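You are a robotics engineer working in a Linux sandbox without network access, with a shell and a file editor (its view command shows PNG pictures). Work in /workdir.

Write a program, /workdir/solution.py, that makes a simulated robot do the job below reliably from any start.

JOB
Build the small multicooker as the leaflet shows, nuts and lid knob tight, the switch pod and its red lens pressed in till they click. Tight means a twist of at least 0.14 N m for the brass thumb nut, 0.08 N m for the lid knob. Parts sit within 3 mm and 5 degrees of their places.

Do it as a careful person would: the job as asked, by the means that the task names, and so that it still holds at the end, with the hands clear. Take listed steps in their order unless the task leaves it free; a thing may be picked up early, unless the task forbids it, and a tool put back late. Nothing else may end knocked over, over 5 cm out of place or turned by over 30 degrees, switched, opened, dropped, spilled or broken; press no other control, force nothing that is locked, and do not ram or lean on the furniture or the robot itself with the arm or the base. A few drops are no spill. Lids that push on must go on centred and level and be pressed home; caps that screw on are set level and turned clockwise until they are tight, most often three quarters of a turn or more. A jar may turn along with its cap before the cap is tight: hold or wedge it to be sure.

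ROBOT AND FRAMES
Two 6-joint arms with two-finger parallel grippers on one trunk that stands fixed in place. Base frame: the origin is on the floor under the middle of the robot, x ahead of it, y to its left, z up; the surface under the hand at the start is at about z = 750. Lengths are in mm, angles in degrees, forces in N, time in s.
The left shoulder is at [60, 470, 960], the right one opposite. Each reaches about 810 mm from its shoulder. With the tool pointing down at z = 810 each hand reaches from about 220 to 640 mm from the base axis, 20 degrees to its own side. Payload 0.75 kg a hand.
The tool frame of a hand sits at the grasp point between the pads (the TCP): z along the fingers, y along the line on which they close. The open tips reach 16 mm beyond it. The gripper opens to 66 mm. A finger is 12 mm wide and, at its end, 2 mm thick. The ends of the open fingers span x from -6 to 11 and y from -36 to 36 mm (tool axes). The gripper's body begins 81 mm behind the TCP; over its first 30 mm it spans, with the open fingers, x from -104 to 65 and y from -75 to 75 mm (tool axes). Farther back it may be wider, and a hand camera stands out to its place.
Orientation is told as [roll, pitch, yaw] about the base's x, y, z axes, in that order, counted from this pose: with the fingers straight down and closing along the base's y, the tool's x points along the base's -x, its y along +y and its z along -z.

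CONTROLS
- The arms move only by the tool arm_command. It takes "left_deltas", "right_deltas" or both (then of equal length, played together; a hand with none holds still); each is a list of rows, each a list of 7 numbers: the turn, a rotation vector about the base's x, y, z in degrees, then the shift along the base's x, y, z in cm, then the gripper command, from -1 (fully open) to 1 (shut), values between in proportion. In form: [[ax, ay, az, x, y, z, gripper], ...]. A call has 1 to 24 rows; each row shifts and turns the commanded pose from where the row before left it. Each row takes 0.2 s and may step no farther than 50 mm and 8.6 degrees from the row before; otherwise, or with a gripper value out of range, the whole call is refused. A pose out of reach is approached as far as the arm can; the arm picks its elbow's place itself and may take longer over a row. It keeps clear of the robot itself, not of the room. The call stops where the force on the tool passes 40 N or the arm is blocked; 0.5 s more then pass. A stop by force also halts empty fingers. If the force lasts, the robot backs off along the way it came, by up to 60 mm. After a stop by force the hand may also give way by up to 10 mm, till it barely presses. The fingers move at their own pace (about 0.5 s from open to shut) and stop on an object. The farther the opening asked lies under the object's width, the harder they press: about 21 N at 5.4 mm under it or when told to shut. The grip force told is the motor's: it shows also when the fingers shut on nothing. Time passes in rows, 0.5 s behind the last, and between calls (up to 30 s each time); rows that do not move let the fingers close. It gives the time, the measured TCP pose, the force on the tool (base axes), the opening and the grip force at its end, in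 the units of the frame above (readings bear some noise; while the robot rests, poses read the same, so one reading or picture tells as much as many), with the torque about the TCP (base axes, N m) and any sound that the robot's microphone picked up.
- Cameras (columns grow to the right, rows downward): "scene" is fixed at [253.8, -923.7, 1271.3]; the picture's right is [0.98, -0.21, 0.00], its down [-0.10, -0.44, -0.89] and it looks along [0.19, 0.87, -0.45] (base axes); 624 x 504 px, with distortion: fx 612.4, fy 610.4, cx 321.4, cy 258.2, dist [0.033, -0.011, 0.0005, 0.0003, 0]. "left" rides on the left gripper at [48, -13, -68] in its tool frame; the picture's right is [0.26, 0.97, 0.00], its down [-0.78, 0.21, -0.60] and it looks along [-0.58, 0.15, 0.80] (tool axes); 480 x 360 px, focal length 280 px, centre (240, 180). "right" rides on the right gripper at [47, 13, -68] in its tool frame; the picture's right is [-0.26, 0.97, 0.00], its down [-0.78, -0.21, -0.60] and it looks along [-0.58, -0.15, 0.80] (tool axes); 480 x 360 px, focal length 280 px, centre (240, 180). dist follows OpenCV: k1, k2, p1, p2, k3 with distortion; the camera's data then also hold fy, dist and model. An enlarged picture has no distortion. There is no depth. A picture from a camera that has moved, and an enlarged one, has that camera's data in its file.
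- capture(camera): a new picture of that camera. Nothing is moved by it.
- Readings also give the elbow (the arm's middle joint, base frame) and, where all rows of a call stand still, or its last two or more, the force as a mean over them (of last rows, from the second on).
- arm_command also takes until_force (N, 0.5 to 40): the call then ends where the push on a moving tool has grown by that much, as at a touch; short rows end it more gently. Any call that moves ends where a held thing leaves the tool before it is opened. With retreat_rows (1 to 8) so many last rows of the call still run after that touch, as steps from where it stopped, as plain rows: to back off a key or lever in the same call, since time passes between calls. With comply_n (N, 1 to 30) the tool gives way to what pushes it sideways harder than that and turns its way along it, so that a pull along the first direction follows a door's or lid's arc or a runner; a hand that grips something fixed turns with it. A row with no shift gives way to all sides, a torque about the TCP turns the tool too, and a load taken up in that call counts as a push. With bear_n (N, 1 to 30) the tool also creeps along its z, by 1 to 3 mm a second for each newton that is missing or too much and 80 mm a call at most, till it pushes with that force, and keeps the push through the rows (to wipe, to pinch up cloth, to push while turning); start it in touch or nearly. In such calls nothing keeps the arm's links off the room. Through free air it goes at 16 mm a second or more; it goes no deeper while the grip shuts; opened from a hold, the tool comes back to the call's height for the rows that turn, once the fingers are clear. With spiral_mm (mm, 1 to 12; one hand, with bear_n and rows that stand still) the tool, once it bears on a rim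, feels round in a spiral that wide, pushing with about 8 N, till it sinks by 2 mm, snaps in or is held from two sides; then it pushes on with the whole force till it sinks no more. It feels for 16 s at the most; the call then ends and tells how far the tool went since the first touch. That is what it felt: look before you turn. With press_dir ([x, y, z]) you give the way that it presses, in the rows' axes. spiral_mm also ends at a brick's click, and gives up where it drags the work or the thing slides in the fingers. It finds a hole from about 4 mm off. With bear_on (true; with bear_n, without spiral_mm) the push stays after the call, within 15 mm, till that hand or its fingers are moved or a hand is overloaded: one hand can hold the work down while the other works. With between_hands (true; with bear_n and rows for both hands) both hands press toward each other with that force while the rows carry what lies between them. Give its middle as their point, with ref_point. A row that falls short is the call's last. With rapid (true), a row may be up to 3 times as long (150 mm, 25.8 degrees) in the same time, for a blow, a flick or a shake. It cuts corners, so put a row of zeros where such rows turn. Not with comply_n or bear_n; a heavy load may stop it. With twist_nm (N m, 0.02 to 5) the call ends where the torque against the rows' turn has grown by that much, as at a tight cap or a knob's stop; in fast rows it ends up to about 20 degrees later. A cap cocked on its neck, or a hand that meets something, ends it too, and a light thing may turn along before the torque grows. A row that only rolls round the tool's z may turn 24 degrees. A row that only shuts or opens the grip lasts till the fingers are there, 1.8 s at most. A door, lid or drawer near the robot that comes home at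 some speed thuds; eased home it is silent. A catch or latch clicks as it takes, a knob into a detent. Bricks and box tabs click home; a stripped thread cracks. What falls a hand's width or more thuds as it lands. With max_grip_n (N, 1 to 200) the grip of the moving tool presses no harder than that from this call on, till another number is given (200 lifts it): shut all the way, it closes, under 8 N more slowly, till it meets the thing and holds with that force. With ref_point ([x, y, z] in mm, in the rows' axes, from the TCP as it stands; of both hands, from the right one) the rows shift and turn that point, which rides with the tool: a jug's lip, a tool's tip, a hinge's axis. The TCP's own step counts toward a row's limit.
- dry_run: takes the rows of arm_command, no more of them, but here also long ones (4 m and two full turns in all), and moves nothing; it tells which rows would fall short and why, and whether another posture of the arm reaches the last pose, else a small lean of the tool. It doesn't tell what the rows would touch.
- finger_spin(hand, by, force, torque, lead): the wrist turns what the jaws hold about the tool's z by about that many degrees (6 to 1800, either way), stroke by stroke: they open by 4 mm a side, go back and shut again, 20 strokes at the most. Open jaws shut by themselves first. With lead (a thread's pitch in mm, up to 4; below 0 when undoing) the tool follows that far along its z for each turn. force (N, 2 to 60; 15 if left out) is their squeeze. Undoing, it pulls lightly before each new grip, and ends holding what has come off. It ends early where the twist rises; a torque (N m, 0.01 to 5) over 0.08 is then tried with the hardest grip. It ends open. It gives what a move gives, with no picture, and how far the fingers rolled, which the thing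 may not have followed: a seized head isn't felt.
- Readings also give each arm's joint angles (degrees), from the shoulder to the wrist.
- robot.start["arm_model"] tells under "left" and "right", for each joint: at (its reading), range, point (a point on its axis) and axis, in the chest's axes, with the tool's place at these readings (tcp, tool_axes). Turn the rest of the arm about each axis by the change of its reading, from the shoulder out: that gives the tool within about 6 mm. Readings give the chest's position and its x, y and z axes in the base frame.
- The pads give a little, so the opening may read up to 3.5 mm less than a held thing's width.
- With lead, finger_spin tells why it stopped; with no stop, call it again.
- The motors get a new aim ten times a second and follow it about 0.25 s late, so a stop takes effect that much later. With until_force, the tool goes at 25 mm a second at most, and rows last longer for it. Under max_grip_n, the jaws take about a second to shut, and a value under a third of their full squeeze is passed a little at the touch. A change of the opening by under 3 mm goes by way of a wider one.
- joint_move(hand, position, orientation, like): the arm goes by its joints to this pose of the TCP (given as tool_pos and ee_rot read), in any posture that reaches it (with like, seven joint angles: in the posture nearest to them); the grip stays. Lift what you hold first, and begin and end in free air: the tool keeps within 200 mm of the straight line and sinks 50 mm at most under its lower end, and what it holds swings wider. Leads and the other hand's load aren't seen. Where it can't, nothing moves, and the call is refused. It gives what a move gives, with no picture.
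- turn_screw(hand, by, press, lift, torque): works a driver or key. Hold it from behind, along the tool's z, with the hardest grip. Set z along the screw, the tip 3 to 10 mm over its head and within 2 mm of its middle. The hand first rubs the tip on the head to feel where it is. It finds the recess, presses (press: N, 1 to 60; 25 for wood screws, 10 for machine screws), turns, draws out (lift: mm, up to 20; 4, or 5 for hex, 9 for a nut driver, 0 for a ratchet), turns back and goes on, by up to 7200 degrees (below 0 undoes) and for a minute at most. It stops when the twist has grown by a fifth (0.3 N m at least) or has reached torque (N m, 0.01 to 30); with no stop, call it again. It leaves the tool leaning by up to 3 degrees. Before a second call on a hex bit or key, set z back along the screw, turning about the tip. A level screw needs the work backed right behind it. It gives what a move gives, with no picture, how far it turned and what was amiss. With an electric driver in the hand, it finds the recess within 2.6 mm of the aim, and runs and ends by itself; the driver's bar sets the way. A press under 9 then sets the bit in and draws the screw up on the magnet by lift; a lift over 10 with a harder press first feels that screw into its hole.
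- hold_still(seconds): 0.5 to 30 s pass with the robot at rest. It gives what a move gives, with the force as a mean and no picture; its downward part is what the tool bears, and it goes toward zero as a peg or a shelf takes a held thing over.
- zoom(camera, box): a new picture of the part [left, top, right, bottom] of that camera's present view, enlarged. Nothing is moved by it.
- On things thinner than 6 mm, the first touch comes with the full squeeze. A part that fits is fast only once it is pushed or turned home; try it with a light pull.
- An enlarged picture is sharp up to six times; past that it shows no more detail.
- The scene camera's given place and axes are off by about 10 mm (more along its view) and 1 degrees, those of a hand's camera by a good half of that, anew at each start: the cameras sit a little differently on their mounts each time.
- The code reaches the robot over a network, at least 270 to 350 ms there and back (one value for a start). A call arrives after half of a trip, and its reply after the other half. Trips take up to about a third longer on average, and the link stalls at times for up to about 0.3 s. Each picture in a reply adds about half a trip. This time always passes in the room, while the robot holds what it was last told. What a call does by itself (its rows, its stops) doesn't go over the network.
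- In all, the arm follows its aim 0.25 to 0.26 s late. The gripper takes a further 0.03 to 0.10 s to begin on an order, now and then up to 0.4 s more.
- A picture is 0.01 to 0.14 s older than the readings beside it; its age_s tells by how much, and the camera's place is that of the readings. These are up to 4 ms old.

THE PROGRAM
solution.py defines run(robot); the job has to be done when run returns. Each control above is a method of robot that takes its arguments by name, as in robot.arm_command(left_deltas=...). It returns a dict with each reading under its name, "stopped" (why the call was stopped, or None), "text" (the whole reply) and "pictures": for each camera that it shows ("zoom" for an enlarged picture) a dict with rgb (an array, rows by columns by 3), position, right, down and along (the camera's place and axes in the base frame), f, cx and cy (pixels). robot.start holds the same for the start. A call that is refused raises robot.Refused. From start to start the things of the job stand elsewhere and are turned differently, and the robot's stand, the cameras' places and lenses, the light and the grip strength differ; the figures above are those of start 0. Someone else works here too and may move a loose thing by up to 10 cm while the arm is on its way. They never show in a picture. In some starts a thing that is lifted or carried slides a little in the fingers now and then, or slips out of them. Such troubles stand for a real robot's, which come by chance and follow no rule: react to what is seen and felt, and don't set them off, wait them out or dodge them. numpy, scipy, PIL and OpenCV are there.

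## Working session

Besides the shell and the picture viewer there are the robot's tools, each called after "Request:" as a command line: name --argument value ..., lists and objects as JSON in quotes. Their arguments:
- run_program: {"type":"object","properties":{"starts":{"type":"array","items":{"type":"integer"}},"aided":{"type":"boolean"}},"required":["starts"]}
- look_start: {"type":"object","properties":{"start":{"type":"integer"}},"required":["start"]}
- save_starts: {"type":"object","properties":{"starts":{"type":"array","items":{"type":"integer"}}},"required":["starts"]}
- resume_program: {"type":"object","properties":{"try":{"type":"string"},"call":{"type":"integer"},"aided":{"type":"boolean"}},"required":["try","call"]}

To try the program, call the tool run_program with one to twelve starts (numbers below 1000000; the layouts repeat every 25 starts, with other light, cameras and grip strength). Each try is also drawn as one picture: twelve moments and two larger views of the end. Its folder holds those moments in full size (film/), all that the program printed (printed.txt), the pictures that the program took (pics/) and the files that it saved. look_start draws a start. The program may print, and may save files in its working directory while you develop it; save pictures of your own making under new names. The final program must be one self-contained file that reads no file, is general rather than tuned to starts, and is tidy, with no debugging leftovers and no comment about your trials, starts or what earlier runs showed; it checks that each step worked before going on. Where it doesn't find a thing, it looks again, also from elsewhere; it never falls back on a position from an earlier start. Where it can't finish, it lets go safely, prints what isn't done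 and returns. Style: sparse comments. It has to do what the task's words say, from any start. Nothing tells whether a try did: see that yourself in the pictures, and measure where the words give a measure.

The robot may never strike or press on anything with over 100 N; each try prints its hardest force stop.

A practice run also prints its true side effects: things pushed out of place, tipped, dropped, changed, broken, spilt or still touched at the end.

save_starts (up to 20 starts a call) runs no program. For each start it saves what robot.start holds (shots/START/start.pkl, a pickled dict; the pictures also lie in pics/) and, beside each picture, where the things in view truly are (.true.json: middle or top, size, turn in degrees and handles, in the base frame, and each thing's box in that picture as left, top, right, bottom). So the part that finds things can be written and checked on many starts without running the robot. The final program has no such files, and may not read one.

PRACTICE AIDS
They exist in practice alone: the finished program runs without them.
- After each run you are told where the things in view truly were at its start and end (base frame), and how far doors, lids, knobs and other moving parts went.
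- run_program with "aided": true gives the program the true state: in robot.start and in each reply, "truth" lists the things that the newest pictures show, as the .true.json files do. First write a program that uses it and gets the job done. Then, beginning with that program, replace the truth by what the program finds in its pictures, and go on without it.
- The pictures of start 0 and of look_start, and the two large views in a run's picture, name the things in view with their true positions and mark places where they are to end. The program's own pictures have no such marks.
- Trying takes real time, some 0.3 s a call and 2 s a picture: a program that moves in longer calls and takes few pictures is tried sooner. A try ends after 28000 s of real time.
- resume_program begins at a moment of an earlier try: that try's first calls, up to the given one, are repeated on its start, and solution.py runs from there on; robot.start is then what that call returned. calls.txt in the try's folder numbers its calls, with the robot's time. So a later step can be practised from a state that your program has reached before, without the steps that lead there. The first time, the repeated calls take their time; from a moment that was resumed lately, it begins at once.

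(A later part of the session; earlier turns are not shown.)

```bash
cd /workdir && cat src/i_skills.py
```

```text
# ---------------------------------------------------------------- looking, taking and setting down

# For the left camera: its place, the heading of its sight and its angle from the vertical.
SURVEY = [(290, 420, 1050, 5, 22), (290, 220, 1060, 0, 22), (300, 30, 1040, -10, 28), (500, 150, 1050, 60, 22),
          (560, 480, 1050, -70, 15), (620, 230, 1040, -140, 8), (600, 480, 1050, 130, 8)]
SURVEY_PAIRS = [(0, 2), (1, 1), (2, 0), (3, 4), (5, 6), (4, 3), (6, 5)]


def parking(hand):
    return pose([340, -hand.chain.side * 530, 1010], tool_axes(0))


def demand(condition, complaint):
    if not condition:
        raise Setback(complaint)


class Worker:
    """Moves one arm at a time, finds the parts, takes them and sets them down."""

    def __init__(self, robot):
        self.rig = Rig(robot)
        self.hands, self.world, self.white = self.rig.hands, None, {}

    # ---- moving

    def travel(self, hand, goal):
        for mover, T in [(other, parking(other)) for other in self.hands if other is not hand] + [(hand, goal)]:
            if mover is hand or norm(gap(mover.tool, T)) > 25:
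                mover.drift = np.eye(4)
                stopped = self.rig.follow({mover: route(self.world, mover, T, 30.0 if mover.held else 45.0)})
                demand(not stopped, stopped)

    def line(self, hand, goal, step=12.0, **options):
        stopped = self.rig.line(hand, goal, step, **options)
        demand(not stopped, stopped)

    def settle(self, hand, goal, step, tolerance):
        """Brings the finger tips to where they are at the goal; returns what is left, in the tool's axes."""
        for tries in range(6):
            left = (apply(goal, TIP) - apply(hand.tool, TIP)) @ goal[:3, :3]
            near = np.abs(left * [1, 0.7, 0.9]).max() < tolerance and (tries or norm(gap(hand.tool, goal)[:3]) < 2)
            if near or tries == 5 or (tries > 1 and left[2] > 4):
                return left
            self.line(hand, goal, step)

    # ---- looking

    def view_of(self, hand, picture, camera):
        view, tool = View(picture, camera, self.white[hand]), camera @ inv(self.rig.cal.mount(hand.name))
        if hand.held:
            view.hiders = [(FINGER, tool @ np.diag([1, side, 1, 1]) @ pose(EY * (hand.opening + 1) / 2)) for side in (1, -1)]
        else:
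            for corners in finger_corners(hand.opening, 2.0):
                view.cover(apply(tool, corners))
        return view

    def look(self, hand):
        picture = self.rig.shoot(hand)
        self.rig.locate(hand, picture, learn=hand.held is None)
        return self.view_of(hand, picture, hand.camera)

    def look_closely(self, hand, point, radius):
        """An enlarged view of what lies within the radius of the point."""
        lens = self.rig.robot.start["pictures"][hand.name]
        local, frame = apply(inv(hand.camera), point), np.array(lens["rgb"].shape[1::-1]) / 2
        half = frame * np.clip(radius * lens["f"] / local[2] / frame[1], 1 / 6, 1)
        middle = np.clip(local[:2] / local[2] * lens["f"] + [lens["cx"], lens["cy"]], half, 2 * frame - half)
        picture = self.rig.shoot(hand, np.r_[middle - half, middle + half] if half[0] < frame[0] else None)
        return self.view_of(hand, picture, hand.camera)

    def look_at(self, point, distance, avoid=()):
        """Goes to look at the point; returns the hand and its line of sight."""
        hand, T, sight = vantage(self.world, [hand for hand in self.hands if hand.held is None], point, distance, avoid)
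        hand.width = FULL_OPEN
        self.travel(hand, T)
        return hand, sight

    def survey(self):
        """Calibrates both arms on the mat's grid and finds the mat and all parts."""
        rig, cal, shots = self.rig, self.rig.cal, []
        for lower in (0, 35):
            for pair in SURVEY_PAIRS:
                ways = {}
                for hand, (x, y, z, towards, slant) in zip(self.hands, (SURVEY[k] for k in pair)):
                    side = -hand.chain.side
                    camera = pose([x, side * y, z - lower], rot(2, side * towards) @ rot(1, 180 - slant) @ rot(2, 90))
                    ways[hand] = hand.track(camera @ inv(cal.mount(hand.name)))
                rig.follow(ways)
                shots += [(hand, hand.q, rig.shoot(hand)) for hand in self.hands]
            if min(cal.begin([(hand.name, q, picture) for hand, q, picture in shots]).values()) > 2:
                break
        else:
            raise Setback("the mat's grid does not show")
        rig.follow({hand: hand.track(parking(hand)) for hand in self.hands})
        for hand in self.hands:
            pictures = [picture for h, _, picture in shots if h is hand]
            self.white[hand] = np.median(np.log(4.0 + np.vstack([p["rgb"][mat_pixels(np.float32(p["rgb"]))] for p in pictures])), 0)
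            mount, T = cal.mount(hand.name), np.eye(4)
            fingers = View(dict(pictures[0], rgb=np.uint8(np.median([p["rgb"] for p in pictures], 0))), mount)
            for reach in (6, 3, 1.5):
                fit = refine(OPEN_FINGERS, [fingers], T, np.eye(4), about(spread_of(0.3, 3), T, mount[:3, 3]), reach=reach)
                T = fit.T
            if fit.share > 0.8:
                cal.pin(hand.name, TIP - apply(T, TIP))
        views = []
        for hand, q, picture in shots:
            camera = cal.locate(hand.name, q, picture, False)
            views.append(self.view_of(hand, picture, cal.camera(hand.name, q)[0] if camera is None else camera))
        self.world = World(find_mat(views, cal.x[30:]))
        self.find(self.world.things, views)
        self.world.fence_leaflet()

    def find(self, things, views, near=None):
        """Finds these parts in the views, and takes more where too little shows; first about `near`, if given."""
        world, spots, probed = self.world, self.world.spots(25.0).reshape(-1, 3) + 8 * EZ, []
        for thing in things:
            thing.T = None
        unseen, area, fresh, hunches = np.ones(len(spots), bool), (None, 0.0), list(views), []
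        for _ in range(30):
            for thing in [thing for thing in things if thing.T is None and fresh]:
                stand = thing.kind.name == "paddle" and area[0] is None
                merit, T = detect(world, thing, views, *((world.origin + STAND, 30.0) if stand else area))
                if merit > (0.32 if thing.shape.radius > 30 or area[1] == 25 else 0.45):
                    thing.T = T
                elif merit > 0.15:
                    hunches.append((merit, thing, apply(T, thing.kind.middle)))
            missing = [thing for thing in things if thing.T is None]
            if not missing:
                return
            for view in fresh:
                unseen &= ~(view.shows(spots, world.solids()) & (norm(spots - view.camera[:3, 3]) < 1.5 * view.f))
            hunches = sorted((h for h in hunches if h[1].T is None and all(norm(h[2] - p) > 15 for p in probed)), key=lambda h: -h[0])
            wanted = unseen * (1 + 30 * (norm(spots - near) < 130) if near is not None else 1)
            worth = (norm(spots[:, None] - spots) < 110) @ wanted * unseen
            close = hunches and (hunches[0][0] > 0.3 or worth.max() < 8)
            if not close and not unseen.any():
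                break
            point = hunches[0][2] if close else near if near is not None and not views else spots[worth.argmax()]
            unseen &= norm(spots - point) > 40
            probed.append(point)
            try:
                hand, _ = self.look_at(point, max(190, 3 * hunches[0][1].shape.radius) if close else 290)
            except Setback:
                fresh = []
                continue
            fresh = [self.look(hand)] + ([self.look_closely(hand, point, hunches[0][1].shape.radius + 25)] if close else [])
            views, area = views + fresh, (point, 25 if close else 220)
        raise Setback("the %s cannot be found" % missing[0].kind.name)

    def confirm(self, thing, hand):
        """Measures the part under the hand anew; tells whether it still is where it was thought to be."""
        before, shape, others = thing.T, thing.shape, self.world.solids([thing])
        views = [self.look(hand)]
        if shape.radius > 60:
            spread = about(spread_of([0.6, 0.6, 1.5], [2.5, 2.5, 1]), before, apply(hand.tool, TIP))
            fit = snap(shape, views, before, spread, others, 4.0)
            found = fit.share > 0.42
        else:
            views.append(self.look_closely(hand, thing.middle, shape.radius + 12))
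            merit, fit = search(self.world, thing.kind, views, np.r_[thing.middle[:2], self.world.floor(thing.middle)], others, before)
            found = merit > 0.33
        if not found:
            thing.lose(thing.middle)
            self.find([thing], views[:1], thing.last)
            return False
        thing.T = thing.kind.matched(fit.T, before)
        return norm(gap(before, thing.T) / [8, 8, 8, 8, 8, 4]) < 1

    def size_up(self, hand, views, others):
        """Measures how the part sits in the hand."""
        shape, tool, pivot = hand.held.shape, hand.tool, apply(hand.tool, TIP - 3 * EZ)
        before = tool @ hand.taken

        def fitted(T, loose):
            spread = about(spread_of(np.array([1.2, 1.7, 1.2]) * loose, np.array([1.0, 0.4, 1.0]) * loose, tool[:3, :3]), T, pivot)
            return snap(shape, views, T, spread, others, 1.5 + shape.radius / 30)

        fit = fitted(before, 1)
        if fit.share < 0.6:
            offsets = np.array(list(itertools.product(np.arange(-9, 10, 1.5), [0], np.arange(-4.5, 13, 1.5)))) @ tool[:3, :3].T
            Ts = [nudged(before, np.r_[tool[:3, :3] @ [a, b, 0], 0, 0, 0], pivot)
                  for a in ((-6, -3, 0, 3, 6) if shape.radius > 60 else (0,)) for b in range(-30, 31, 5)]
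            scores = np.array([evidence(shape, views, T, offsets, 1.0) for T in Ts])
            slid = max((fitted(shifted(Ts[k], offsets[scores[k].argmax()]), 1.5) for k in np.argsort(-scores.max(1))[:3]),
                       key=lambda f: f.share)
            if slid.share > fit.share + 0.08:
                fit, hand.taken = slid, inv(tool) @ slid.T
        demand(fit.share > 0.33, "the %s does not show in the hand" % hand.held.kind.name)
        hand.hold = inv(tool) @ fit.T
        return fit

    # ---- handling

    def pick(self, thing, move):
        """Takes the part, unless it has moved; tells whether it did."""
        hand, grip = move.hand, move.grip
        hand.width = grip.opening
        self.travel(hand, hover(thing.T @ grip.T))
        if not self.confirm(thing, hand):
            return False
        goal = thing.T @ grip.T
        self.settle(hand, hover(goal, 0.3), 20.0, 2.5)
        left = self.settle(hand, goal, 8.0, 1.0)
        demand(norm(left) < 3, "the fingers do not get round the %s" % thing.kind.name)
        self.rig.set_fingers(hand, 0)
        hand.grip = grip
        demand(hand.gripping and hand.opening < grip.width + 3, "the fingers missed the %s" % thing.kind.name)
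        hand.held = thing
        hand.hold = hand.taken = shifted(inv(grip.T), left * [1, 0, 1])
        return True

    def release(self, hand):
        hand.held.T = hand.tool @ hand.hold
        self.rig.set_fingers(hand, hand.grip.opening, slack=True)
        hand.held = None
        self.back_off(hand)

    def back_off(self, hand):
        tool = hand.tool
        self.line(hand, hover(tool, 0.25), 6.0, rest=0, touching=True)
        self.line(hand, hover(tool), 20.0)

    def lay(self, thing, move):
        """Sets the held part down on the table."""
        hand = move.hand
        self.travel(hand, shifted(move.goal, 14 * EZ) @ inv(hand.hold))
        self.size_up(hand, [self.look_closely(hand, apply(hand.tool @ hand.hold, thing.kind.middle), thing.shape.radius + 12)],
                     self.world.solids([thing]))
        goal = thing.kind.matched(move.goal, hand.tool @ hand.hold)
        self.line(hand, shifted(goal, 6 * EZ) @ inv(hand.hold), 8.0, rest=0)
        self.line(hand, shifted(goal, -1.2 * EZ) @ inv(hand.hold), 3.0, touching=True)
        self.release(hand)
        thing.T = goal
```

```bash
cd /workdir && cat src/j_job.py
```

```text
# ---------------------------------------------------------------- the job

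class Thread:
    """The twist that a screwed part needs, its turns, the finger tips' height over its seat and how far they press down."""

    def __init__(self, twist, turns, tips, press):
        self.twist, self.turns, self.tips, self.press = twist, turns, tips, press


class Step:
    """A part, the part that takes it and its seat there.

    `entry` is the height over the seat at which it goes in, `free` that at which it is let go.
    A `loose` part has so much play that it has to be centred by sight; a `blind` one hides its seat.
    """

    def __init__(self, name, parent, seat, entry, free=0.0, thread=None, click=False, loose=False, blind=False):
        self.name, self.parent, self.seat, self.entry = name, parent, pose(seat), entry
        self.free, self.thread, self.click, self.loose, self.blind = free, thread, click, loose, blind


STEPS = [Step("spring", "base", (0, 0, 20.0), 5),
         *[Step("spacer", "base", (*post, 20.0), 27) for post in POSTS],
         Step("plate", "base", (0, 0, 34.0), 13),
         *[Step("nut", "base", (*post, 39.0), 8, 6.3, Thread(0.14, 6.3, 11.5, 0)) for post in POSTS],
         Step("thermostat", "plate", (0, 0, -10.1), 12, 9),
         Step("shell", "base", (0, 0, 20.0), 7),
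         Step("pod", "base", (-108, 0, 12.0), 9.5, 4, click=True),
         Step("lens", "pod", (0, 0, 40.0), 6, 3, click=True),
         Step("pot", "shell", (0, 0, 28.1), 60, loose=True),
         Step("lid", "pot", (0, 0, 69.3), 7, loose=True, blind=True),
         Step("knob", "lid", (0, 0, 33.1), 7.9, 2.0, Thread(0.08, 2.4, 15.0, 8), loose=True),
         Step("cup", "shell", (0, 101.8, 30.8), 15),
         Step("holder", "shell", (0, -101.85, 30.8), 15),
         Step("paddle", "holder", (0, 0, 2.0), 44)]


def step_of(name):
    return next(step for step in STEPS if step.name == name)


def seat_in_base(name):
    return np.eye(4) if name == "base" else seat_in_base(step_of(name).parent) @ step_of(name).seat


@functools.lru_cache(4)
def union(parts):
    """The shape made of these shapes at their offsets."""
    return Shape(*[piece.moved(np.array(offset)) for shape, offset in parts for piece in shape.pieces])


class Screwing:
    """A part that has been set on its thread: the hand that turns it, that hand's first pose and the degrees left."""

    def __init__(self, step, hand):
        self.step, self.hand, self.thing, self.tool = step, hand, hand.held, hand.tool
        self.left, self.caught = 360.0 * step.thread.turns, False


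class Job(Worker):
    """Builds the cooker."""

    def __init__(self, robot):
        super().__init__(robot)
        self.site, self.kept, self.fixed, self.done = None, [], [], 0
        self.screwing, self.adrift, self.trusted = None, False, False

    @property
    def base(self):
        return self.world.all("base")[0]

    def seat(self, step):
        return self.world.all(step.parent)[0].T @ step.seat

    def cooker(self, loose=False):
        """The shape of what is built, the loose parts only if asked for."""
        parts = [t for t in self.world.things if t is self.base or (t.built and (loose or not t.loose))]
        return union(tuple((t.shape, tuple(np.round(apply(inv(self.base.T), t.T[:3, 3]), 2))) for t in parts))

    # ---- getting over setbacks

    def insist(self, action, *arguments):
        """Does something, and tries again after a setback."""
        for left in range(8, -1, -1):
            try:
                return action(*arguments)
            except Exception as setback:
                print("Setback: %s" % setback)
                if not left:
                    raise
                self.regain()

    def regain(self):
        """Takes the hands back from what they were at, and notes what they have lost."""
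        for hand in self.hands:
            where = apply(hand.tool, TIP)
            if self.screwing and hand is self.screwing.hand:
                hand.held = None
            elif hand.held and not hand.gripping:
                hand.held.lose(where)
                hand.held = None
            if hand.held is None and hand.width == 0:
                self.rig.set_fingers(hand, hand.opening + SPARE, slack=True)
            if self.world and self.world.room(arm_balls(hand, hand.tool, carried_balls(hand)), [hand.held], 20.0).min() < 15:
                self.rig.line(hand, shifted(hand.tool, 25 * EZ) if hand.held else hover(hand.tool), 8.0, touching=True)

    def find_again(self):
        """Looks for the cooker if it seems to have moved, and for the parts that are lost."""
        world, base, things = self.world, self.base, self.world.things
        if self.adrift:
            whole = Thing(Kind("cooker", self.cooker(True), 1, []))
            world.things, world.obstacles[1:] = [t for t in things if not t.built] + [whole], [(whole.shape, base.T)]
            try:
                self.find([whole], [], base.T[:3, 3])
            finally:
                world.things, world.obstacles[1:] = things, []
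            self.shift_cooker(gap(base.T, whole.T), base.T[:3, 3])
            self.adrift, self.trusted, base.built = False, True, self.done > 0
        for thing in things:
            if thing.T is None:
                self.find([thing], [], thing.last)

    # ---- fetching

    def planner(self, thing):
        return Planner(self.world, self.hands, thing, self.kept, self.fixed)

    def fetch(self, thing, aside=False, step=None):
        """Takes the part in the grip that gets it to the step's seat; with `aside`, only sets it down out of the way."""
        step = step or step_of(thing.kind.name)
        for _ in range(16):
            planner = self.planner(thing)
            seat = self.site @ seat_in_base(step.name) if aside else self.seat(step)
            move = planner.plan(shifted(seat, step.free * EZ), step.entry - step.free + 12, step.thread is not None, aside)
            if not self.clear(*planner.blockers(move), thing) and (planner.holder or self.pick(thing, move)):
                if move.final:
                    return move
                self.lay(thing, move)
                if aside:
                    return None
        raise Setback("the %s does not get nearer to its place" % thing.kind.name)

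    def clear(self, things, outlines, waiting):
        """Sets the smallest of these things down outside the outlines, or else notes it as fixed; tells whether there was any."""
        kept, fixed = self.kept, self.fixed
        for thing in sorted(things, key=lambda t: t.shape.radius)[:1]:
            self.kept, self.fixed = kept + outlines, fixed + [waiting]
            try:
                self.fetch(thing, True)
            except Impasse:
                fixed = fixed + [thing]
            finally:
                self.kept, self.fixed = kept, fixed
        return bool(things)

    def make_way(self):
        """Sets aside those parts that the finished cooker would shut in."""
        world, base = self.world, self.base
        whole = union(tuple((KINDS[name].shape, tuple(seat_in_base(name)[:3, 3])) for name in ("shell", "pod", "lid", "knob", "cup", "holder")))
        for thing in [t for t in world.things if not t.built and t.kind.name != "shell"]:
            now = self.planner(thing).first[0].min()
            world.obstacles.append((whole, base.T))
            later = self.planner(thing).first[0].min()
            world.obstacles.pop()
            if later > now + (25 if thing.shape.radius > 45 else 8):
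                self.clear([thing], [], base)

    def place_base(self):
        """Slides the base to where one arm can work all round it."""
        world, base, crowd = self.world, self.base, None
        for _ in range(20):
            if crowd is None or any(t in self.fixed for t in crowd):
                self.site = choose_site(world, self.hands, self.fixed)
                self.kept = [apply(self.site, np.r_[ring_points(125, 0, 24), BASE.points[::20]])]
            if norm(gap(base.T, self.site)) < 8:
                base.T = upright(base.T, MAT_Z)
                self.site, base.built = base.T, True
                return
            way = np.vstack([apply(T, BASE.points[::20]) for T in (base.T, self.site)])
            crowd = [t for t in world.things if t.kind.name not in ("base", "paddle") and in_the_way(t, base.T, self.site[None])[0]]
            if not self.clear(crowd, [way], base):
                self.slide(base, way)
        raise Setback("the base does not get to its place")

    def slide(self, base, way):
        planner, whole = self.planner(base), gap(base.T, self.site)
        costs = np.array([planner.options(nudged(base.T, whole * share))[0][0] for share in np.linspace(0, 1, 7)])
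        costs = costs[0] + np.maximum.accumulate(costs)[2:] + np.linspace(16, 0, 5)[:, None, None]
        demand(costs.min() < np.inf, "no hand can slide the base")
        k, h, g = np.unravel_index(costs.argmin(), costs.shape)
        hand = self.hands[h]
        moves = [Move(hand, planner.grips[g], nudged(base.T, whole * share / 6), True) for share in range(1, k + 3)]
        things, outlines = (sum(lists, []) for lists in zip(*map(planner.blockers, moves)))
        if not self.clear(things, outlines + [way], base) and self.pick(base, moves[-1]):
            try:
                self.line(hand, moves[-1].goal @ inv(hand.hold), 10.0, touching=True)
            finally:
                self.release(hand)
                base.T = upright(base.T, MAT_Z)
            self.confirm(base, hand)

    # ---- fitting

    def shows(self, fit):
        """Whether enough of the cooker is in sight to go by the fit; if it is, the cooker has to be there."""
        self.adrift = fit.length > 250 and fit.share < 0.28 and not self.trusted
        demand(not self.adrift, "the cooker is not where it was")
        return fit.length > 250 and fit.share > 0.28

    def find_cooker(self, views, others):
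        """Measures the base with what is firm on it as a whole."""
        T = self.base.T
        others = [(shape, U) for shape, U in others if not any(t.built and not t.loose and t.T is U for t in self.world.things)]
        stayed = snap(self.cooker(), views, T, spread_of([0.2, 0.2, 0.4], [1, 1, 0.6]), others, 1.6)
        moved = hunt(self.cooker(), views, T, spread_of([0.2, 0.2, 1.6], [4, 4, 0.6]), others, 8.0)
        fit = moved if moved.share > stayed.share + 0.07 else stayed
        if self.shows(fit):
            self.shift_cooker(gap(T, fit.T), T[:3, 3])

    def find_parent(self, step, views, others):
        """Measures the part that has the step's seat, and lets what is built follow it; returns the seat's pose."""
        parent = self.world.all(step.parent)[0]
        others = [(shape, T) for shape, T in others if shape is not parent.shape]
        play = 2.0 if parent.loose else 1.0
        spread = about(spread_of([0.25, 0.25, 0.5], [play, play, 0.5]), parent.T, self.seat(step)[:3, 3])
        fit = (hunt if parent.loose else snap)(parent.shape, views, parent.T, spread, others, 2 * play)
        if fit.length < 150 or fit.share < 0.3 or step.blind:
            return self.seat(step)
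        self.shift_cooker(gap(parent.T, fit.T), parent.T[:3, 3], parent.loose)
        return fit.T @ step.seat

    def shift_cooker(self, change, pivot, only_loose=False):
        for thing in self.world.things:
            if thing.built and (thing.loose or not only_loose):
                thing.T = nudged(thing.T, change * [0, 0, 1, 1, 1, 0], pivot)

    def line_up(self, step, hand, dodge):
        """Brings the held part just over its seat, looking at both; returns the pose that it is to get, `dodge` to one side."""
        thing, radius, planned = hand.held, hand.held.shape.radius + 10, hand.hold
        for look in range(4):
            views = [self.look(hand)] if look == 0 or radius > 50 else []
            if radius <= 50:
                views.append(self.look_closely(hand, apply(hand.tool @ hand.hold, thing.kind.middle) - 5 * EZ, radius))
            self.size_up(hand, views[-1:], self.world.solids([thing]))
            slide = hand.hold @ inv(planned)
            demand(norm(turn_of(slide[:3, :3])) < 6 and norm(apply(slide, TIP) - TIP) < 3.5, "the %s has slid in the fingers" % step.name)
            T = hand.tool @ hand.hold
            if look == 0:
                self.find_cooker(views, self.world.solids([thing]) + [(thing.shape, T)])
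            seat = thing.kind.matched(self.find_parent(step, views, self.world.solids([thing]) + [(thing.shape, T)]), T)
            if step.thread:
                seat = pose(seat[:3, 3], turn_to(hand.tool[:3, 2], -EZ) @ T[:3, :3])
            seat = seat @ pose(dodge * EY)
            over = shifted(seat, (step.entry + 4) * EZ)
            if look and norm(gap(T, over) * [1, 1, 1, 1, 1, 0.5]) < 1.2 + 0.5 * look:
                break
            self.line(hand, over @ inv(hand.hold), 6.0, point=over[:3, 3])
        return seat

    def lower(self, hand, seat, height, step=2.5):
        """Presses the held part toward this height over the seat; returns the height that it gets to."""
        goal = shifted(seat, height * EZ)
        self.line(hand, goal @ inv(hand.hold), step, point=goal[:3, 3], touching=True)
        return (hand.tool @ hand.hold)[2, 3] - seat[2, 3]

    def wiggle(self, hand, seat, level, radius):
        """Circles about the seat with the held part pressed toward this level."""
        sway = 0 if hand.held.kind.round else np.degrees(0.7 * radius / hand.held.shape.radius)
        Ts = [nudged(seat, np.r_[0, 0, sway * np.sin(2.5 * a), radius * np.cos(a), radius * np.sin(a), level])
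              for a in np.linspace(0, 2.4 * np.pi, 13)]
        stopped = self.rig.follow({hand: hand.readings_for(np.array(Ts) @ inv(hand.hold))}, rest=0, touching=True)
        demand(not stopped, stopped)

    def sink(self, step, hand, seat, height, radius):
        """Lowers the held part to this height over its seat, circling if it sticks; tells whether it got there."""
        limit = max(height + 3.3, step.entry - 10)
        reached = self.lower(hand, seat, height, 2.5 if height > step.entry - 15 else 5.0)
        if reached > limit and not self.rig.latched:
            self.wiggle(hand, seat, max(height, reached - 3.5), radius)
            reached = self.lower(hand, seat, height)
        return reached < limit or self.rig.latched

    def insert(self, step, hand):
        """Lowers the held part onto its seat; one that clicks is pressed harder and harder till it does."""
        rig, heights = self.rig, [step.entry - 4.5] * int(step.entry - step.free > 4) + [step.free - 2]
        for radius, dodge in ((1.8, 0), (2.6, 3.5), (1.8, -3.5), (3.2, 0)):
            seat, rig.sounds = self.line_up(step, hand, dodge * (step.name == "paddle")), []
            if all(self.sink(step, hand, seat, height, radius) for height in heights) or (step.blind and radius > 3):
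                break
            self.line(hand, shifted(seat, (step.entry + 8) * EZ) @ inv(hand.hold), 5.0)
        else:
            raise Setback("the %s does not go in" % step.name)
        for depth in range(2, 21, 3):
            if step.click and (not rig.latched or ("pop" in rig.sounds and depth < 15)):
                self.lower(hand, seat, -depth)
        demand(rig.latched or not step.click, "the %s does not click" % step.name)

    # ---- screwing

    def roll_range(self, hand, tool):
        """The angles between which the wrist is free to roll with the tool at this pose."""
        angles, spin = np.arange(-160, 161, 10.0), hand.chain.side * hand.readings_for(tool)[5]
        balls = arm_balls(hand, tool @ pose(R=rot(2, angles - spin)), BODY_BALLS)[:, :len(BODY_BALLS)]
        barred = angles[self.world.room(balls).min(1) < 3]
        return barred[barred < spin].max(initial=-170) + 10, barred[barred > spin].min(initial=170) - 10

    def regrip(self, work, spin, offset):
        """Lets go of the part on its thread, rolls to `spin` and grips it anew.

        The part comes to lie `offset` from the wrist's axis, toward the middle of the pads.
        """
        step, hand, thing = work.step, work.hand, work.thing
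        self.rig.set_fingers(hand, hand.grip.opening, slack=True)
        hand.held = None
        self.rig.roll(hand, spin, 23)
        seat = self.seat(step)
        T = thing.T = shifted(seat, step.free * max(work.left, 0) / (360 * step.thread.turns) * EZ)
        views = [self.look_closely(hand, thing.middle, thing.shape.radius + 11)]
        fit = snap(thing.shape, views, T, about(spread_of(0.5, [2.5, 2.5, 1.0]), T, T[:3, 3]), (), 4.0)
        if fit.share > 0.35:
            self.shift_cooker(gap(T, fit.T) * [0, 0, 0, 1, 1, 0], T[:3, 3], step.loose)
            thing.T = pose(np.r_[fit.T[:2, 3], T[2, 3]])
            work.caught |= work.left < 360 * (step.thread.turns - 1.2)
        elif not work.caught:
            self.screwing = None
            raise Setback("the %s does not show on its thread" % step.name)
        R = turn_to(hand.tool[:3, 2], -EZ) @ hand.tool[:3, :3]
        aim = np.r_[thing.T[:2, 3], seat[2, 3] + step.thread.tips] - R @ [offset, 0, TIP[2]]
        if step.loose:
            aim += np.clip(self.off_axis(thing) + R @ [offset, 0, 0], -1.5, 1.5)
        self.settle(hand, pose(aim, R), 6.0, 1.2)
        self.rig.set_fingers(hand, 0, slack=True)
        demand(hand.gripping, "the fingers missed the %s" % step.name)
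        hand.held, hand.hold = thing, inv(hand.tool) @ thing.T
        if step.thread.press:
            self.line(hand, shifted(hand.tool, -step.thread.press * EZ), 4.0, touching=True)

    def screw(self, work):
        """Turns the part down stroke by stroke till the twist rises, then tightens it."""
        hand, thread, rig = work.hand, work.step.thread, self.rig
        (low, high), idle, firm = self.roll_range(hand, work.tool), [0.05], 0
        if hand.held is None:
            self.travel(hand, shifted(work.tool, 30 * EZ))
            self.find_cooker([self.look(hand)], self.world.solids())
            self.regrip(work, low, 1.5)
        while True:
            before = hand.spin
            stopped = rig.roll(hand, high, 23 if work.left - (high - before) > 250 else 12, twist_nm=0.04)
            work.left -= hand.spin - before
            idle += [] if stopped else [hand.twist]
            for _ in range(4 if stopped or work.left < -400 else 0):
                self.regrip(work, min(hand.spin, high - 36), TIP[0])
                twists = []
                while len(twists) < 6 and max(twists, default=0) < 1.5 * thread.twist:
                    rig.roll(hand, hand.spin + 6, 2)
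                    twists.append(hand.twist - np.median(idle))
                firm += max(twists) > 1.1 * thread.twist
                if firm > 1:
                    return
                if max(twists) < 0.6 * thread.twist:
                    break
            if work.left < -1300:
                print("The %s may not be tight." % work.step.name)
                return
            self.regrip(work, low, 1.5)

    # ---- the whole

    def off_axis(self, thing):
        """The shift that brings the part onto the cooker's axis."""
        return (self.world.all("shell")[0].T - thing.T)[:3, 3] * [1, 1, 0]

    def inspect(self, step, thing, hand):
        """Tells whether the part lies on its seat, with a look from elsewhere in case of doubt."""
        shape, views, sights = thing.shape, [], []
        for look in range(2):
            if look or shape.radius > 60 or step.loose:
                hand, _ = self.look_at(thing.middle, 130 + shape.radius, sights)
            sights.append(unit(thing.middle - hand.camera[:3, 3]))
            views.append(self.look(hand))
            if shape.radius < 50:
                views.append(self.look_closely(hand, thing.middle, shape.radius + 14))
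            self.find_cooker(views, self.world.solids())
            self.find_parent(step, views, self.world.solids())
            seat, others = thing.kind.matched(self.seat(step), thing.T), self.world.solids([thing])
            play = 2.5 if step.loose else 1.0
            seated = hunt(shape, views, seat, spread_of([0.2, 0.2, 1], [play, play, 0.6]), others, 2.4 * play)
            Ts = [shifted(seated.T, EZ * height) for height in np.arange(0, min(step.entry, 30) + 3, 4.0)]
            fit = max((snap(shape, views, T, about(spread_of(2, [play, play, 2.5]), T, apply(T, thing.kind.middle)), others, 2.0)
                       for T in Ts), key=lambda f: f.share)
            off, thing.T = gap(seated.T, fit.T), fit.T
            lifted = off[5] + np.radians(norm(off[:2])) * norm(thing.kind.hull[:, :2]).max()
            if seated.share > 0.35 and (lifted < 3.5 or seated.share > fit.share - 0.03) and norm(gap(seat, seated.T)[3:]) < 2.6 * play:
                thing.T = pose(np.r_[seated.T[:2, 3], seat[2, 3]], self.seat(step)[:3, :3])
                return True
        return False

    def centre(self, step, thing):
        """Brings a loose part onto the cooker's axis: the fingers close about that place, but short of a grip."""
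        for _ in range(5):
            off = self.off_axis(thing)
            if norm(off) < 1.6:
                return
            planner = Planner(self.world, self.hands, thing, self.kept, self.world.things)
            cost, turn = (a[0] for a in planner.options(shifted(thing.T, off), push=unit(off)))
            h, g = np.unravel_index(cost.argmin(), cost.shape)
            hand, grip = self.hands[h], planner.grips[g]
            goal = shifted(thing.T, off) @ thing.kind.alike[turn[h, g]] @ grip.T
            hand.width = grip.opening + 2 * norm(off)
            self.travel(hand, hover(goal))
            self.look(hand)
            self.settle(hand, hover(goal, 0.3), 20.0, 2.5)
            self.settle(hand, goal, 8.0, 0.6)
            for width in (grip.width + 1.5, grip.opening):
                self.rig.set_fingers(hand, width)
            self.back_off(hand)
            self.inspect(step, thing, hand)

    def mount(self, step):
        """Fetches a part for the step and sets it on its seat; returns the part and the hand that still holds it."""
        loose = [thing for thing in self.world.all(step.name) if not thing.built]
        held = [hand.held for hand in self.hands if hand.held in loose]
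        thing = (held or sorted(loose, key=lambda t: norm(t.middle - self.seat(step)[:3, 3])))[0]
        move = self.fetch(thing, step=step)
        self.travel(move.hand, shifted(move.goal, (step.entry - step.free + 12) * EZ) @ inv(move.hand.hold))
        self.insert(step, move.hand)
        return thing, move.hand

    def build(self, step):
        self.find_again()
        if not self.base.built:
            self.place_base()
        self.fixed = []
        if step.name == "shell" and not any(hand.held for hand in self.hands):
            self.make_way()
        thing, hand = (self.screwing.thing, self.screwing.hand) if self.screwing else self.mount(step)
        if step.thread:
            self.screwing = self.screwing or Screwing(step, hand)
            self.screw(self.screwing)
        self.release(hand)
        demand(self.rig.latched or not step.click, "the %s has come loose again" % step.name)
        if not self.inspect(step, thing, hand):
            if step.blind:
                pot = self.world.all("pot")[0]
                pot.T = pose(np.r_[thing.T[:2, 3] + 2.5 * unit(thing.T[:2, 2]), pot.T[2, 3]])
            demand(step.click or (step.thread and self.screwing.left < 500), "the %s is not on its seat" % step.name)
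            thing.T = self.seat(step)
        thing.built, thing.loose = True, step.loose
        self.screwing, self.trusted = None, False

    def work(self):
        if self.world is None:
            self.insist(self.survey)
        for step in STEPS[self.done:]:
            self.insist(self.build, step)
            self.done += 1
            if step.loose:
                self.insist(self.centre, step, self.world.all(step.name)[0])

    def withdraw(self):
        """Sets down what is still held, and parks both hands."""
        for hand in self.hands:
            if hand.held:
                self.fetch(hand.held, True)
        for hand in self.hands if self.world else ():
            self.travel(hand, parking(hand))


def run(robot):
    job = Job(robot)
    try:
        job.work()
        print("The multicooker is built.")
    except Exception as setback:
        print("Not done: %s (%s)" % (", ".join(step.name for step in STEPS[job.done:]), setback))
        job.regain()
    try:
        job.insist(job.withdraw)
    except Exception as setback:
        print("The hands are not parked (%s)" % setback)
```

```bash
cd /workdir && cat tools/dbg.py | head -120; for s in 0 5; do echo == $s; grep -n -iE "heard|snap|pop" runs/042_start$s/trace.txt | cut -c1-200 | head -20; done; grep -E "heard" runs/040_start*/trace.txt | cut -c1-200 | head -60
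```

```text
import pickle as _pk, time as _tm, base64 as _b64, traceback as _tb
class Quit(BaseException): pass
def quit_(): raise Quit()
LOG=[]; NOW=[0]; CALL=[0]; STOP=99; RESUME=None
np.set_printoptions(suppress=True,precision=1,linewidth=200)
_out=open('trace.txt','w')
def say(*a): print('%4d'%CALL[0],*a,file=_out,flush=True)
_print=print
def print(*a,**k):
    _print(*a,**k)
    if 'file' not in k: say('##',*a)
class Counting:
    def __init__(s,r): s._r=r; s.start=r.start; s.Refused=r.Refused
    def __getattr__(s,n):
        def f(**k):
            CALL[0]+=1; r=getattr(s._r,n)(**k); s.last=r; NOW[0]=r.get('time_s',NOW[0])
            if r.get('stopped'): say('STOPPED',n,r['stopped'])
            snd=[l for l in r['text'].split('\n') if any(w in l.lower() for w in ('sound','heard','click','thud','crack'))]
            if snd: say('SOUND',repr(r.get('heard')))
            return r
        return f
def state(job):
    W=job.world
    return dict(call=CALL[0],x=job.rig.cal.x,P=job.rig.cal.P,hands=[((h.aim,h.lessons),h.drift,h.width,job.white[h],W.things.index(h.held) if h.held else None,h.hold,(h.grip.T,h.grip.width) if h.grip else None) for h in job.hands],origin=W.origin,things=[(t.T,t.built) for t in W.things],leaflet=W.leaflet.corners if W.leaflet else None,site=job.site,kept=job.kept,done=job.done,lens={n:{k:(v if k!='rgb' else v.shape) for k,v in p.items()} for n,p in job.rig.robot.start['pictures'].items()},model=job.rig.robot.start['arm_model'])
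def restore(job,S):
    job.rig.cal.x,job.rig.cal.P=S['x'],S['P']; W=job.world=World(S['origin']); W.leaflet=Block(PALE,S['leaflet']) if S['leaflet'] is not None else None
    for t,(T,b) in zip(W.things,S['things']): t.T,t.built,t.loose=T,b,b and t.kind.name in ('pot','lid','knob')
    for h,(aim,drift,width,white,held,hold,grip) in zip(job.hands,S['hands']):
        (h.aim,h.lessons),h.drift,h.width,job.white[h],h.hold=aim,drift,width,white,hold; h.taken=hold; h.held=None if held is None else W.things[held]; h.grip=Grip(*grip) if grip else None
    job.site,job.kept,job.done=S['site'],S['kept'],S['done']; CALL[0]=S['call']
def hook(cls,name,after=None,before=None):
    f=getattr(cls,name)
    def g(self,*a,**k):
        c=before(self,*a,**k) if before else None
        r=f(self,*a,**k)
        if after: after(self,r,c,*a,**k)
        return r
    setattr(cls,name,g)
def save(job,tag):
    _pk.dump(state(job),open('state_%d.pkl'%CALL[0],'wb')); say('=====',tag,'t=%.0f cpu=%.0f wall=%.0f'%(NOW[0],_tm.process_time(),_tm.time()-T0))
def _view(self,v,c,hand,picture,camera):
    v.call=CALL[0]; W=self.world
    LOG.append(dict(call=picture.get('call',CALL[0]),hand=hand.name,camera=camera,f=v.f,middle=v.middle,white=v.white,opening=hand.opening,tool=camera@inv(self.rig.cal.mount(hand.name)),held=W.things.index(hand.held) if hand.held else None,hold=hand.hold,q=hand.q,things=[t.T for t in W.things] if W else None))
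hook(Worker,'view_of',_view)
hook(Rig,'shoot',lambda s,r,c,*a,**k:r.update(call=CALL[0]))
hook(Worker,'travel',lambda s,r,c,h,G:say('travel',h.name,G[:3,3].round(),'err',gap(G,h.tool)))
hook(Worker,'settle',lambda s,r,c,h,*a,**k:say('  settle',r,CALL[0]-c),lambda *a,**k:CALL[0])
hook(Worker,'confirm',lambda s,r,c,t,h:say('confirm',t.kind.name,r,gap(c,t.T),'tilt %.0f'%tilt_of(t.T),'drift',gap(inv(h.drift)@h.tool,h.tool)),lambda s,t,h:t.T)
hook(Worker,'size_up',lambda s,r,c,h,*a:say('  size_up %.2f'%r.share,'len %d'%r.length,gap(inv(h.grip.T),h.hold),'open %.1f'%h.opening))
hook(Worker,'pick',lambda s,r,c,t,m:say('picked',r,'open %.1f of %.1f'%(m.hand.opening,m.grip.width)),lambda s,t,m:say('PICK',t.kind.name,m.hand.name,t.middle.round(),'tilt %.0f'%(180-tilt_of(t.T@m.grip.T)),'->','seat' if m.final else m.goal[:3,3].round(),'tilt %.0f'%(180-tilt_of(m.goal@m.grip.T))))
hook(Worker,'find',lambda s,r,c,ts,*a:say('found',[(t.kind.name,*t.middle.round().astype(int).tolist(),round(tilt_of(t.T))) for t in ts]))
hook(Job,'build',lambda s,r,c,st:say('built',st.name),lambda s,st:(save(s,st.name),s.done<STOP or quit_()))
hook(Job,'place_base',lambda s,r,c:say('site',s.site[:3,3],heading(s.site[:3,0]).round(1),'origin',s.world.origin),lambda s:save(s,'base'))
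_demand=demand
import sys as _sys
def _tr(fr,ev,arg):
    if ev=='call' and fr.f_code.co_name=='inspect':
        def loc(fr,ev,arg):
            L=fr.f_locals
            if 'off' in L and L['off'] is not LASTOFF[0]: LASTOFF[0]=L['off']; say('inspect %.2f/%.2f'%(L['seated'].share,L['fit'].share),gap(L['seat'],L['seated'].T)[2:],L['off'])
            return loc
        return loc
LASTOFF=[None]
_inspect=Job.inspect
def _insp(s,*a):
    _sys.settrace(_tr)
    try: return _inspect(s,*a)
    finally: _sys.settrace(None)
Job.inspect=_insp
hook(Job,'find_cooker',lambda s,r,c,*a:say('  cooker %.2f/%.2f'%(SNAPS[-3].share,SNAPS[-1].share),'len %d'%SNAPS[-1].length,gap(c,SNAPS[-3].T)[2:],gap(c,SNAPS[-1].T)[2:]),lambda s,*a:s.world.all('base')[0].T)
STRICT=99; SETBACKS=[0]
def _strict(s):
    SETBACKS[0]+=1
    if SETBACKS[0]>STRICT: raise Quit()
def _strict2(s):
    e=_sys.exc_info()[1]
    if isinstance(e,Quit): raise e
    if not isinstance(e,Setback): say(_tb.format_exc()[-1200:])
    _strict(s)
hook(Job,'regain',None,_strict2)
hook(Job,'line_up',lambda s,r,c,st,h,*a:say('lined up',gap(r,h.tool@h.hold)))
hook(Job,'wiggle',lambda s,r,c,h,seat,z,rad:say('  wiggle',rad,z,gap(seat,h.tool@h.hold),h.force))
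_refine=refine; LAST=[None]
def refine(*a,**k):
    LAST[0]=_refine(*a,**k); return LAST[0]
hook(Job,'find_parent',lambda s,r,c,st,*a:say('  parent %.2f'%SNAPS[-1].share,'len %d'%SNAPS[-1].length,gap(c,r)),lambda s,st,*a:s.world.all(st.parent)[0].T@st.seat)
def _line(s,r,c,h,G,*a,**k):
    if k.get('touching'): say('  touch',gap(G,h.tool),'F',h.force)
hook(Rig,'line',_line)
JL=[]
def _fb(s,ways,**k): return {h:(h.q,h.aim)+h.rows_for(w) for h,w in ways.items()}
def _fa(s,r,c,ways,**k):
    for h,w in ways.items(): JL.append(dict(call=CALL[0],hand=h.name,q0=c[h][0],aim0=c[h][1],rows=c[h][2],aim=c[h][3],at=c[h][4],way=w,q=h.q,learnt=h.aim,k=k,stopped=r,held=h.held is not None,t=NOW[0]))
hook(Rig,'follow',_fa,_fb)
_detect=detect
def detect(w,t,*a,**k):
    r=_detect(w,t,*a,**k)
    if r[0]<.45: say('  detect',t.kind.name,'%.2f'%r[0],None if r[1] is None else r[1][:3,3].round())
    return r
_search=search
def search(w,kind,views,spot,others,before=None):
    r=_search(w,kind,views,spot,others,before)
    if before is not None and r[1]: say('  search %.2f share %.2f'%(r[0],r[1].share))
    return r
def run(robot):
    global T0; T0=_tm.time()
    robot=Counting(robot)
    if RESUME:
        S=_pk.loads(_b64.b64decode(RESUME)); robot.start=dict(robot.start,arm_model=S['model'],pictures={n:dict(p,rgb=np.zeros(p['rgb'],np.uint8)) for n,p in S['lens'].items()})
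    job=Job(robot)
    if RESUME: restore(job,S)
    try: main(job)
    except Setback as e: print('Not done:',e)
    except Quit: pass
    except Exception: print(_tb.format_exc()[-900:])
    finally:
        _pk.dump(LOG,open('log.pkl','wb')); _pk.dump(JL,open('joints.pkl','wb'))
        if job.world: save(job,'end')
        _print('done',job.done,'calls',CALL[0],'t=%.0f cpu=%.0f wall=%.0f'%(NOW[0],_tm.process_time(),_tm.time()-T0))
def main(job):
== 0
57:  85 SOUND 'snap'
79: 104 SOUND 'snap'
81: 105 SOUND 'pop'
83: 105 pull 2 1.0351972970305496 ['pop']
== 5
45:  77 SOUND 'snap'
69:  99 SOUND 'pop'
71: 100 SOUND 'snap'
```

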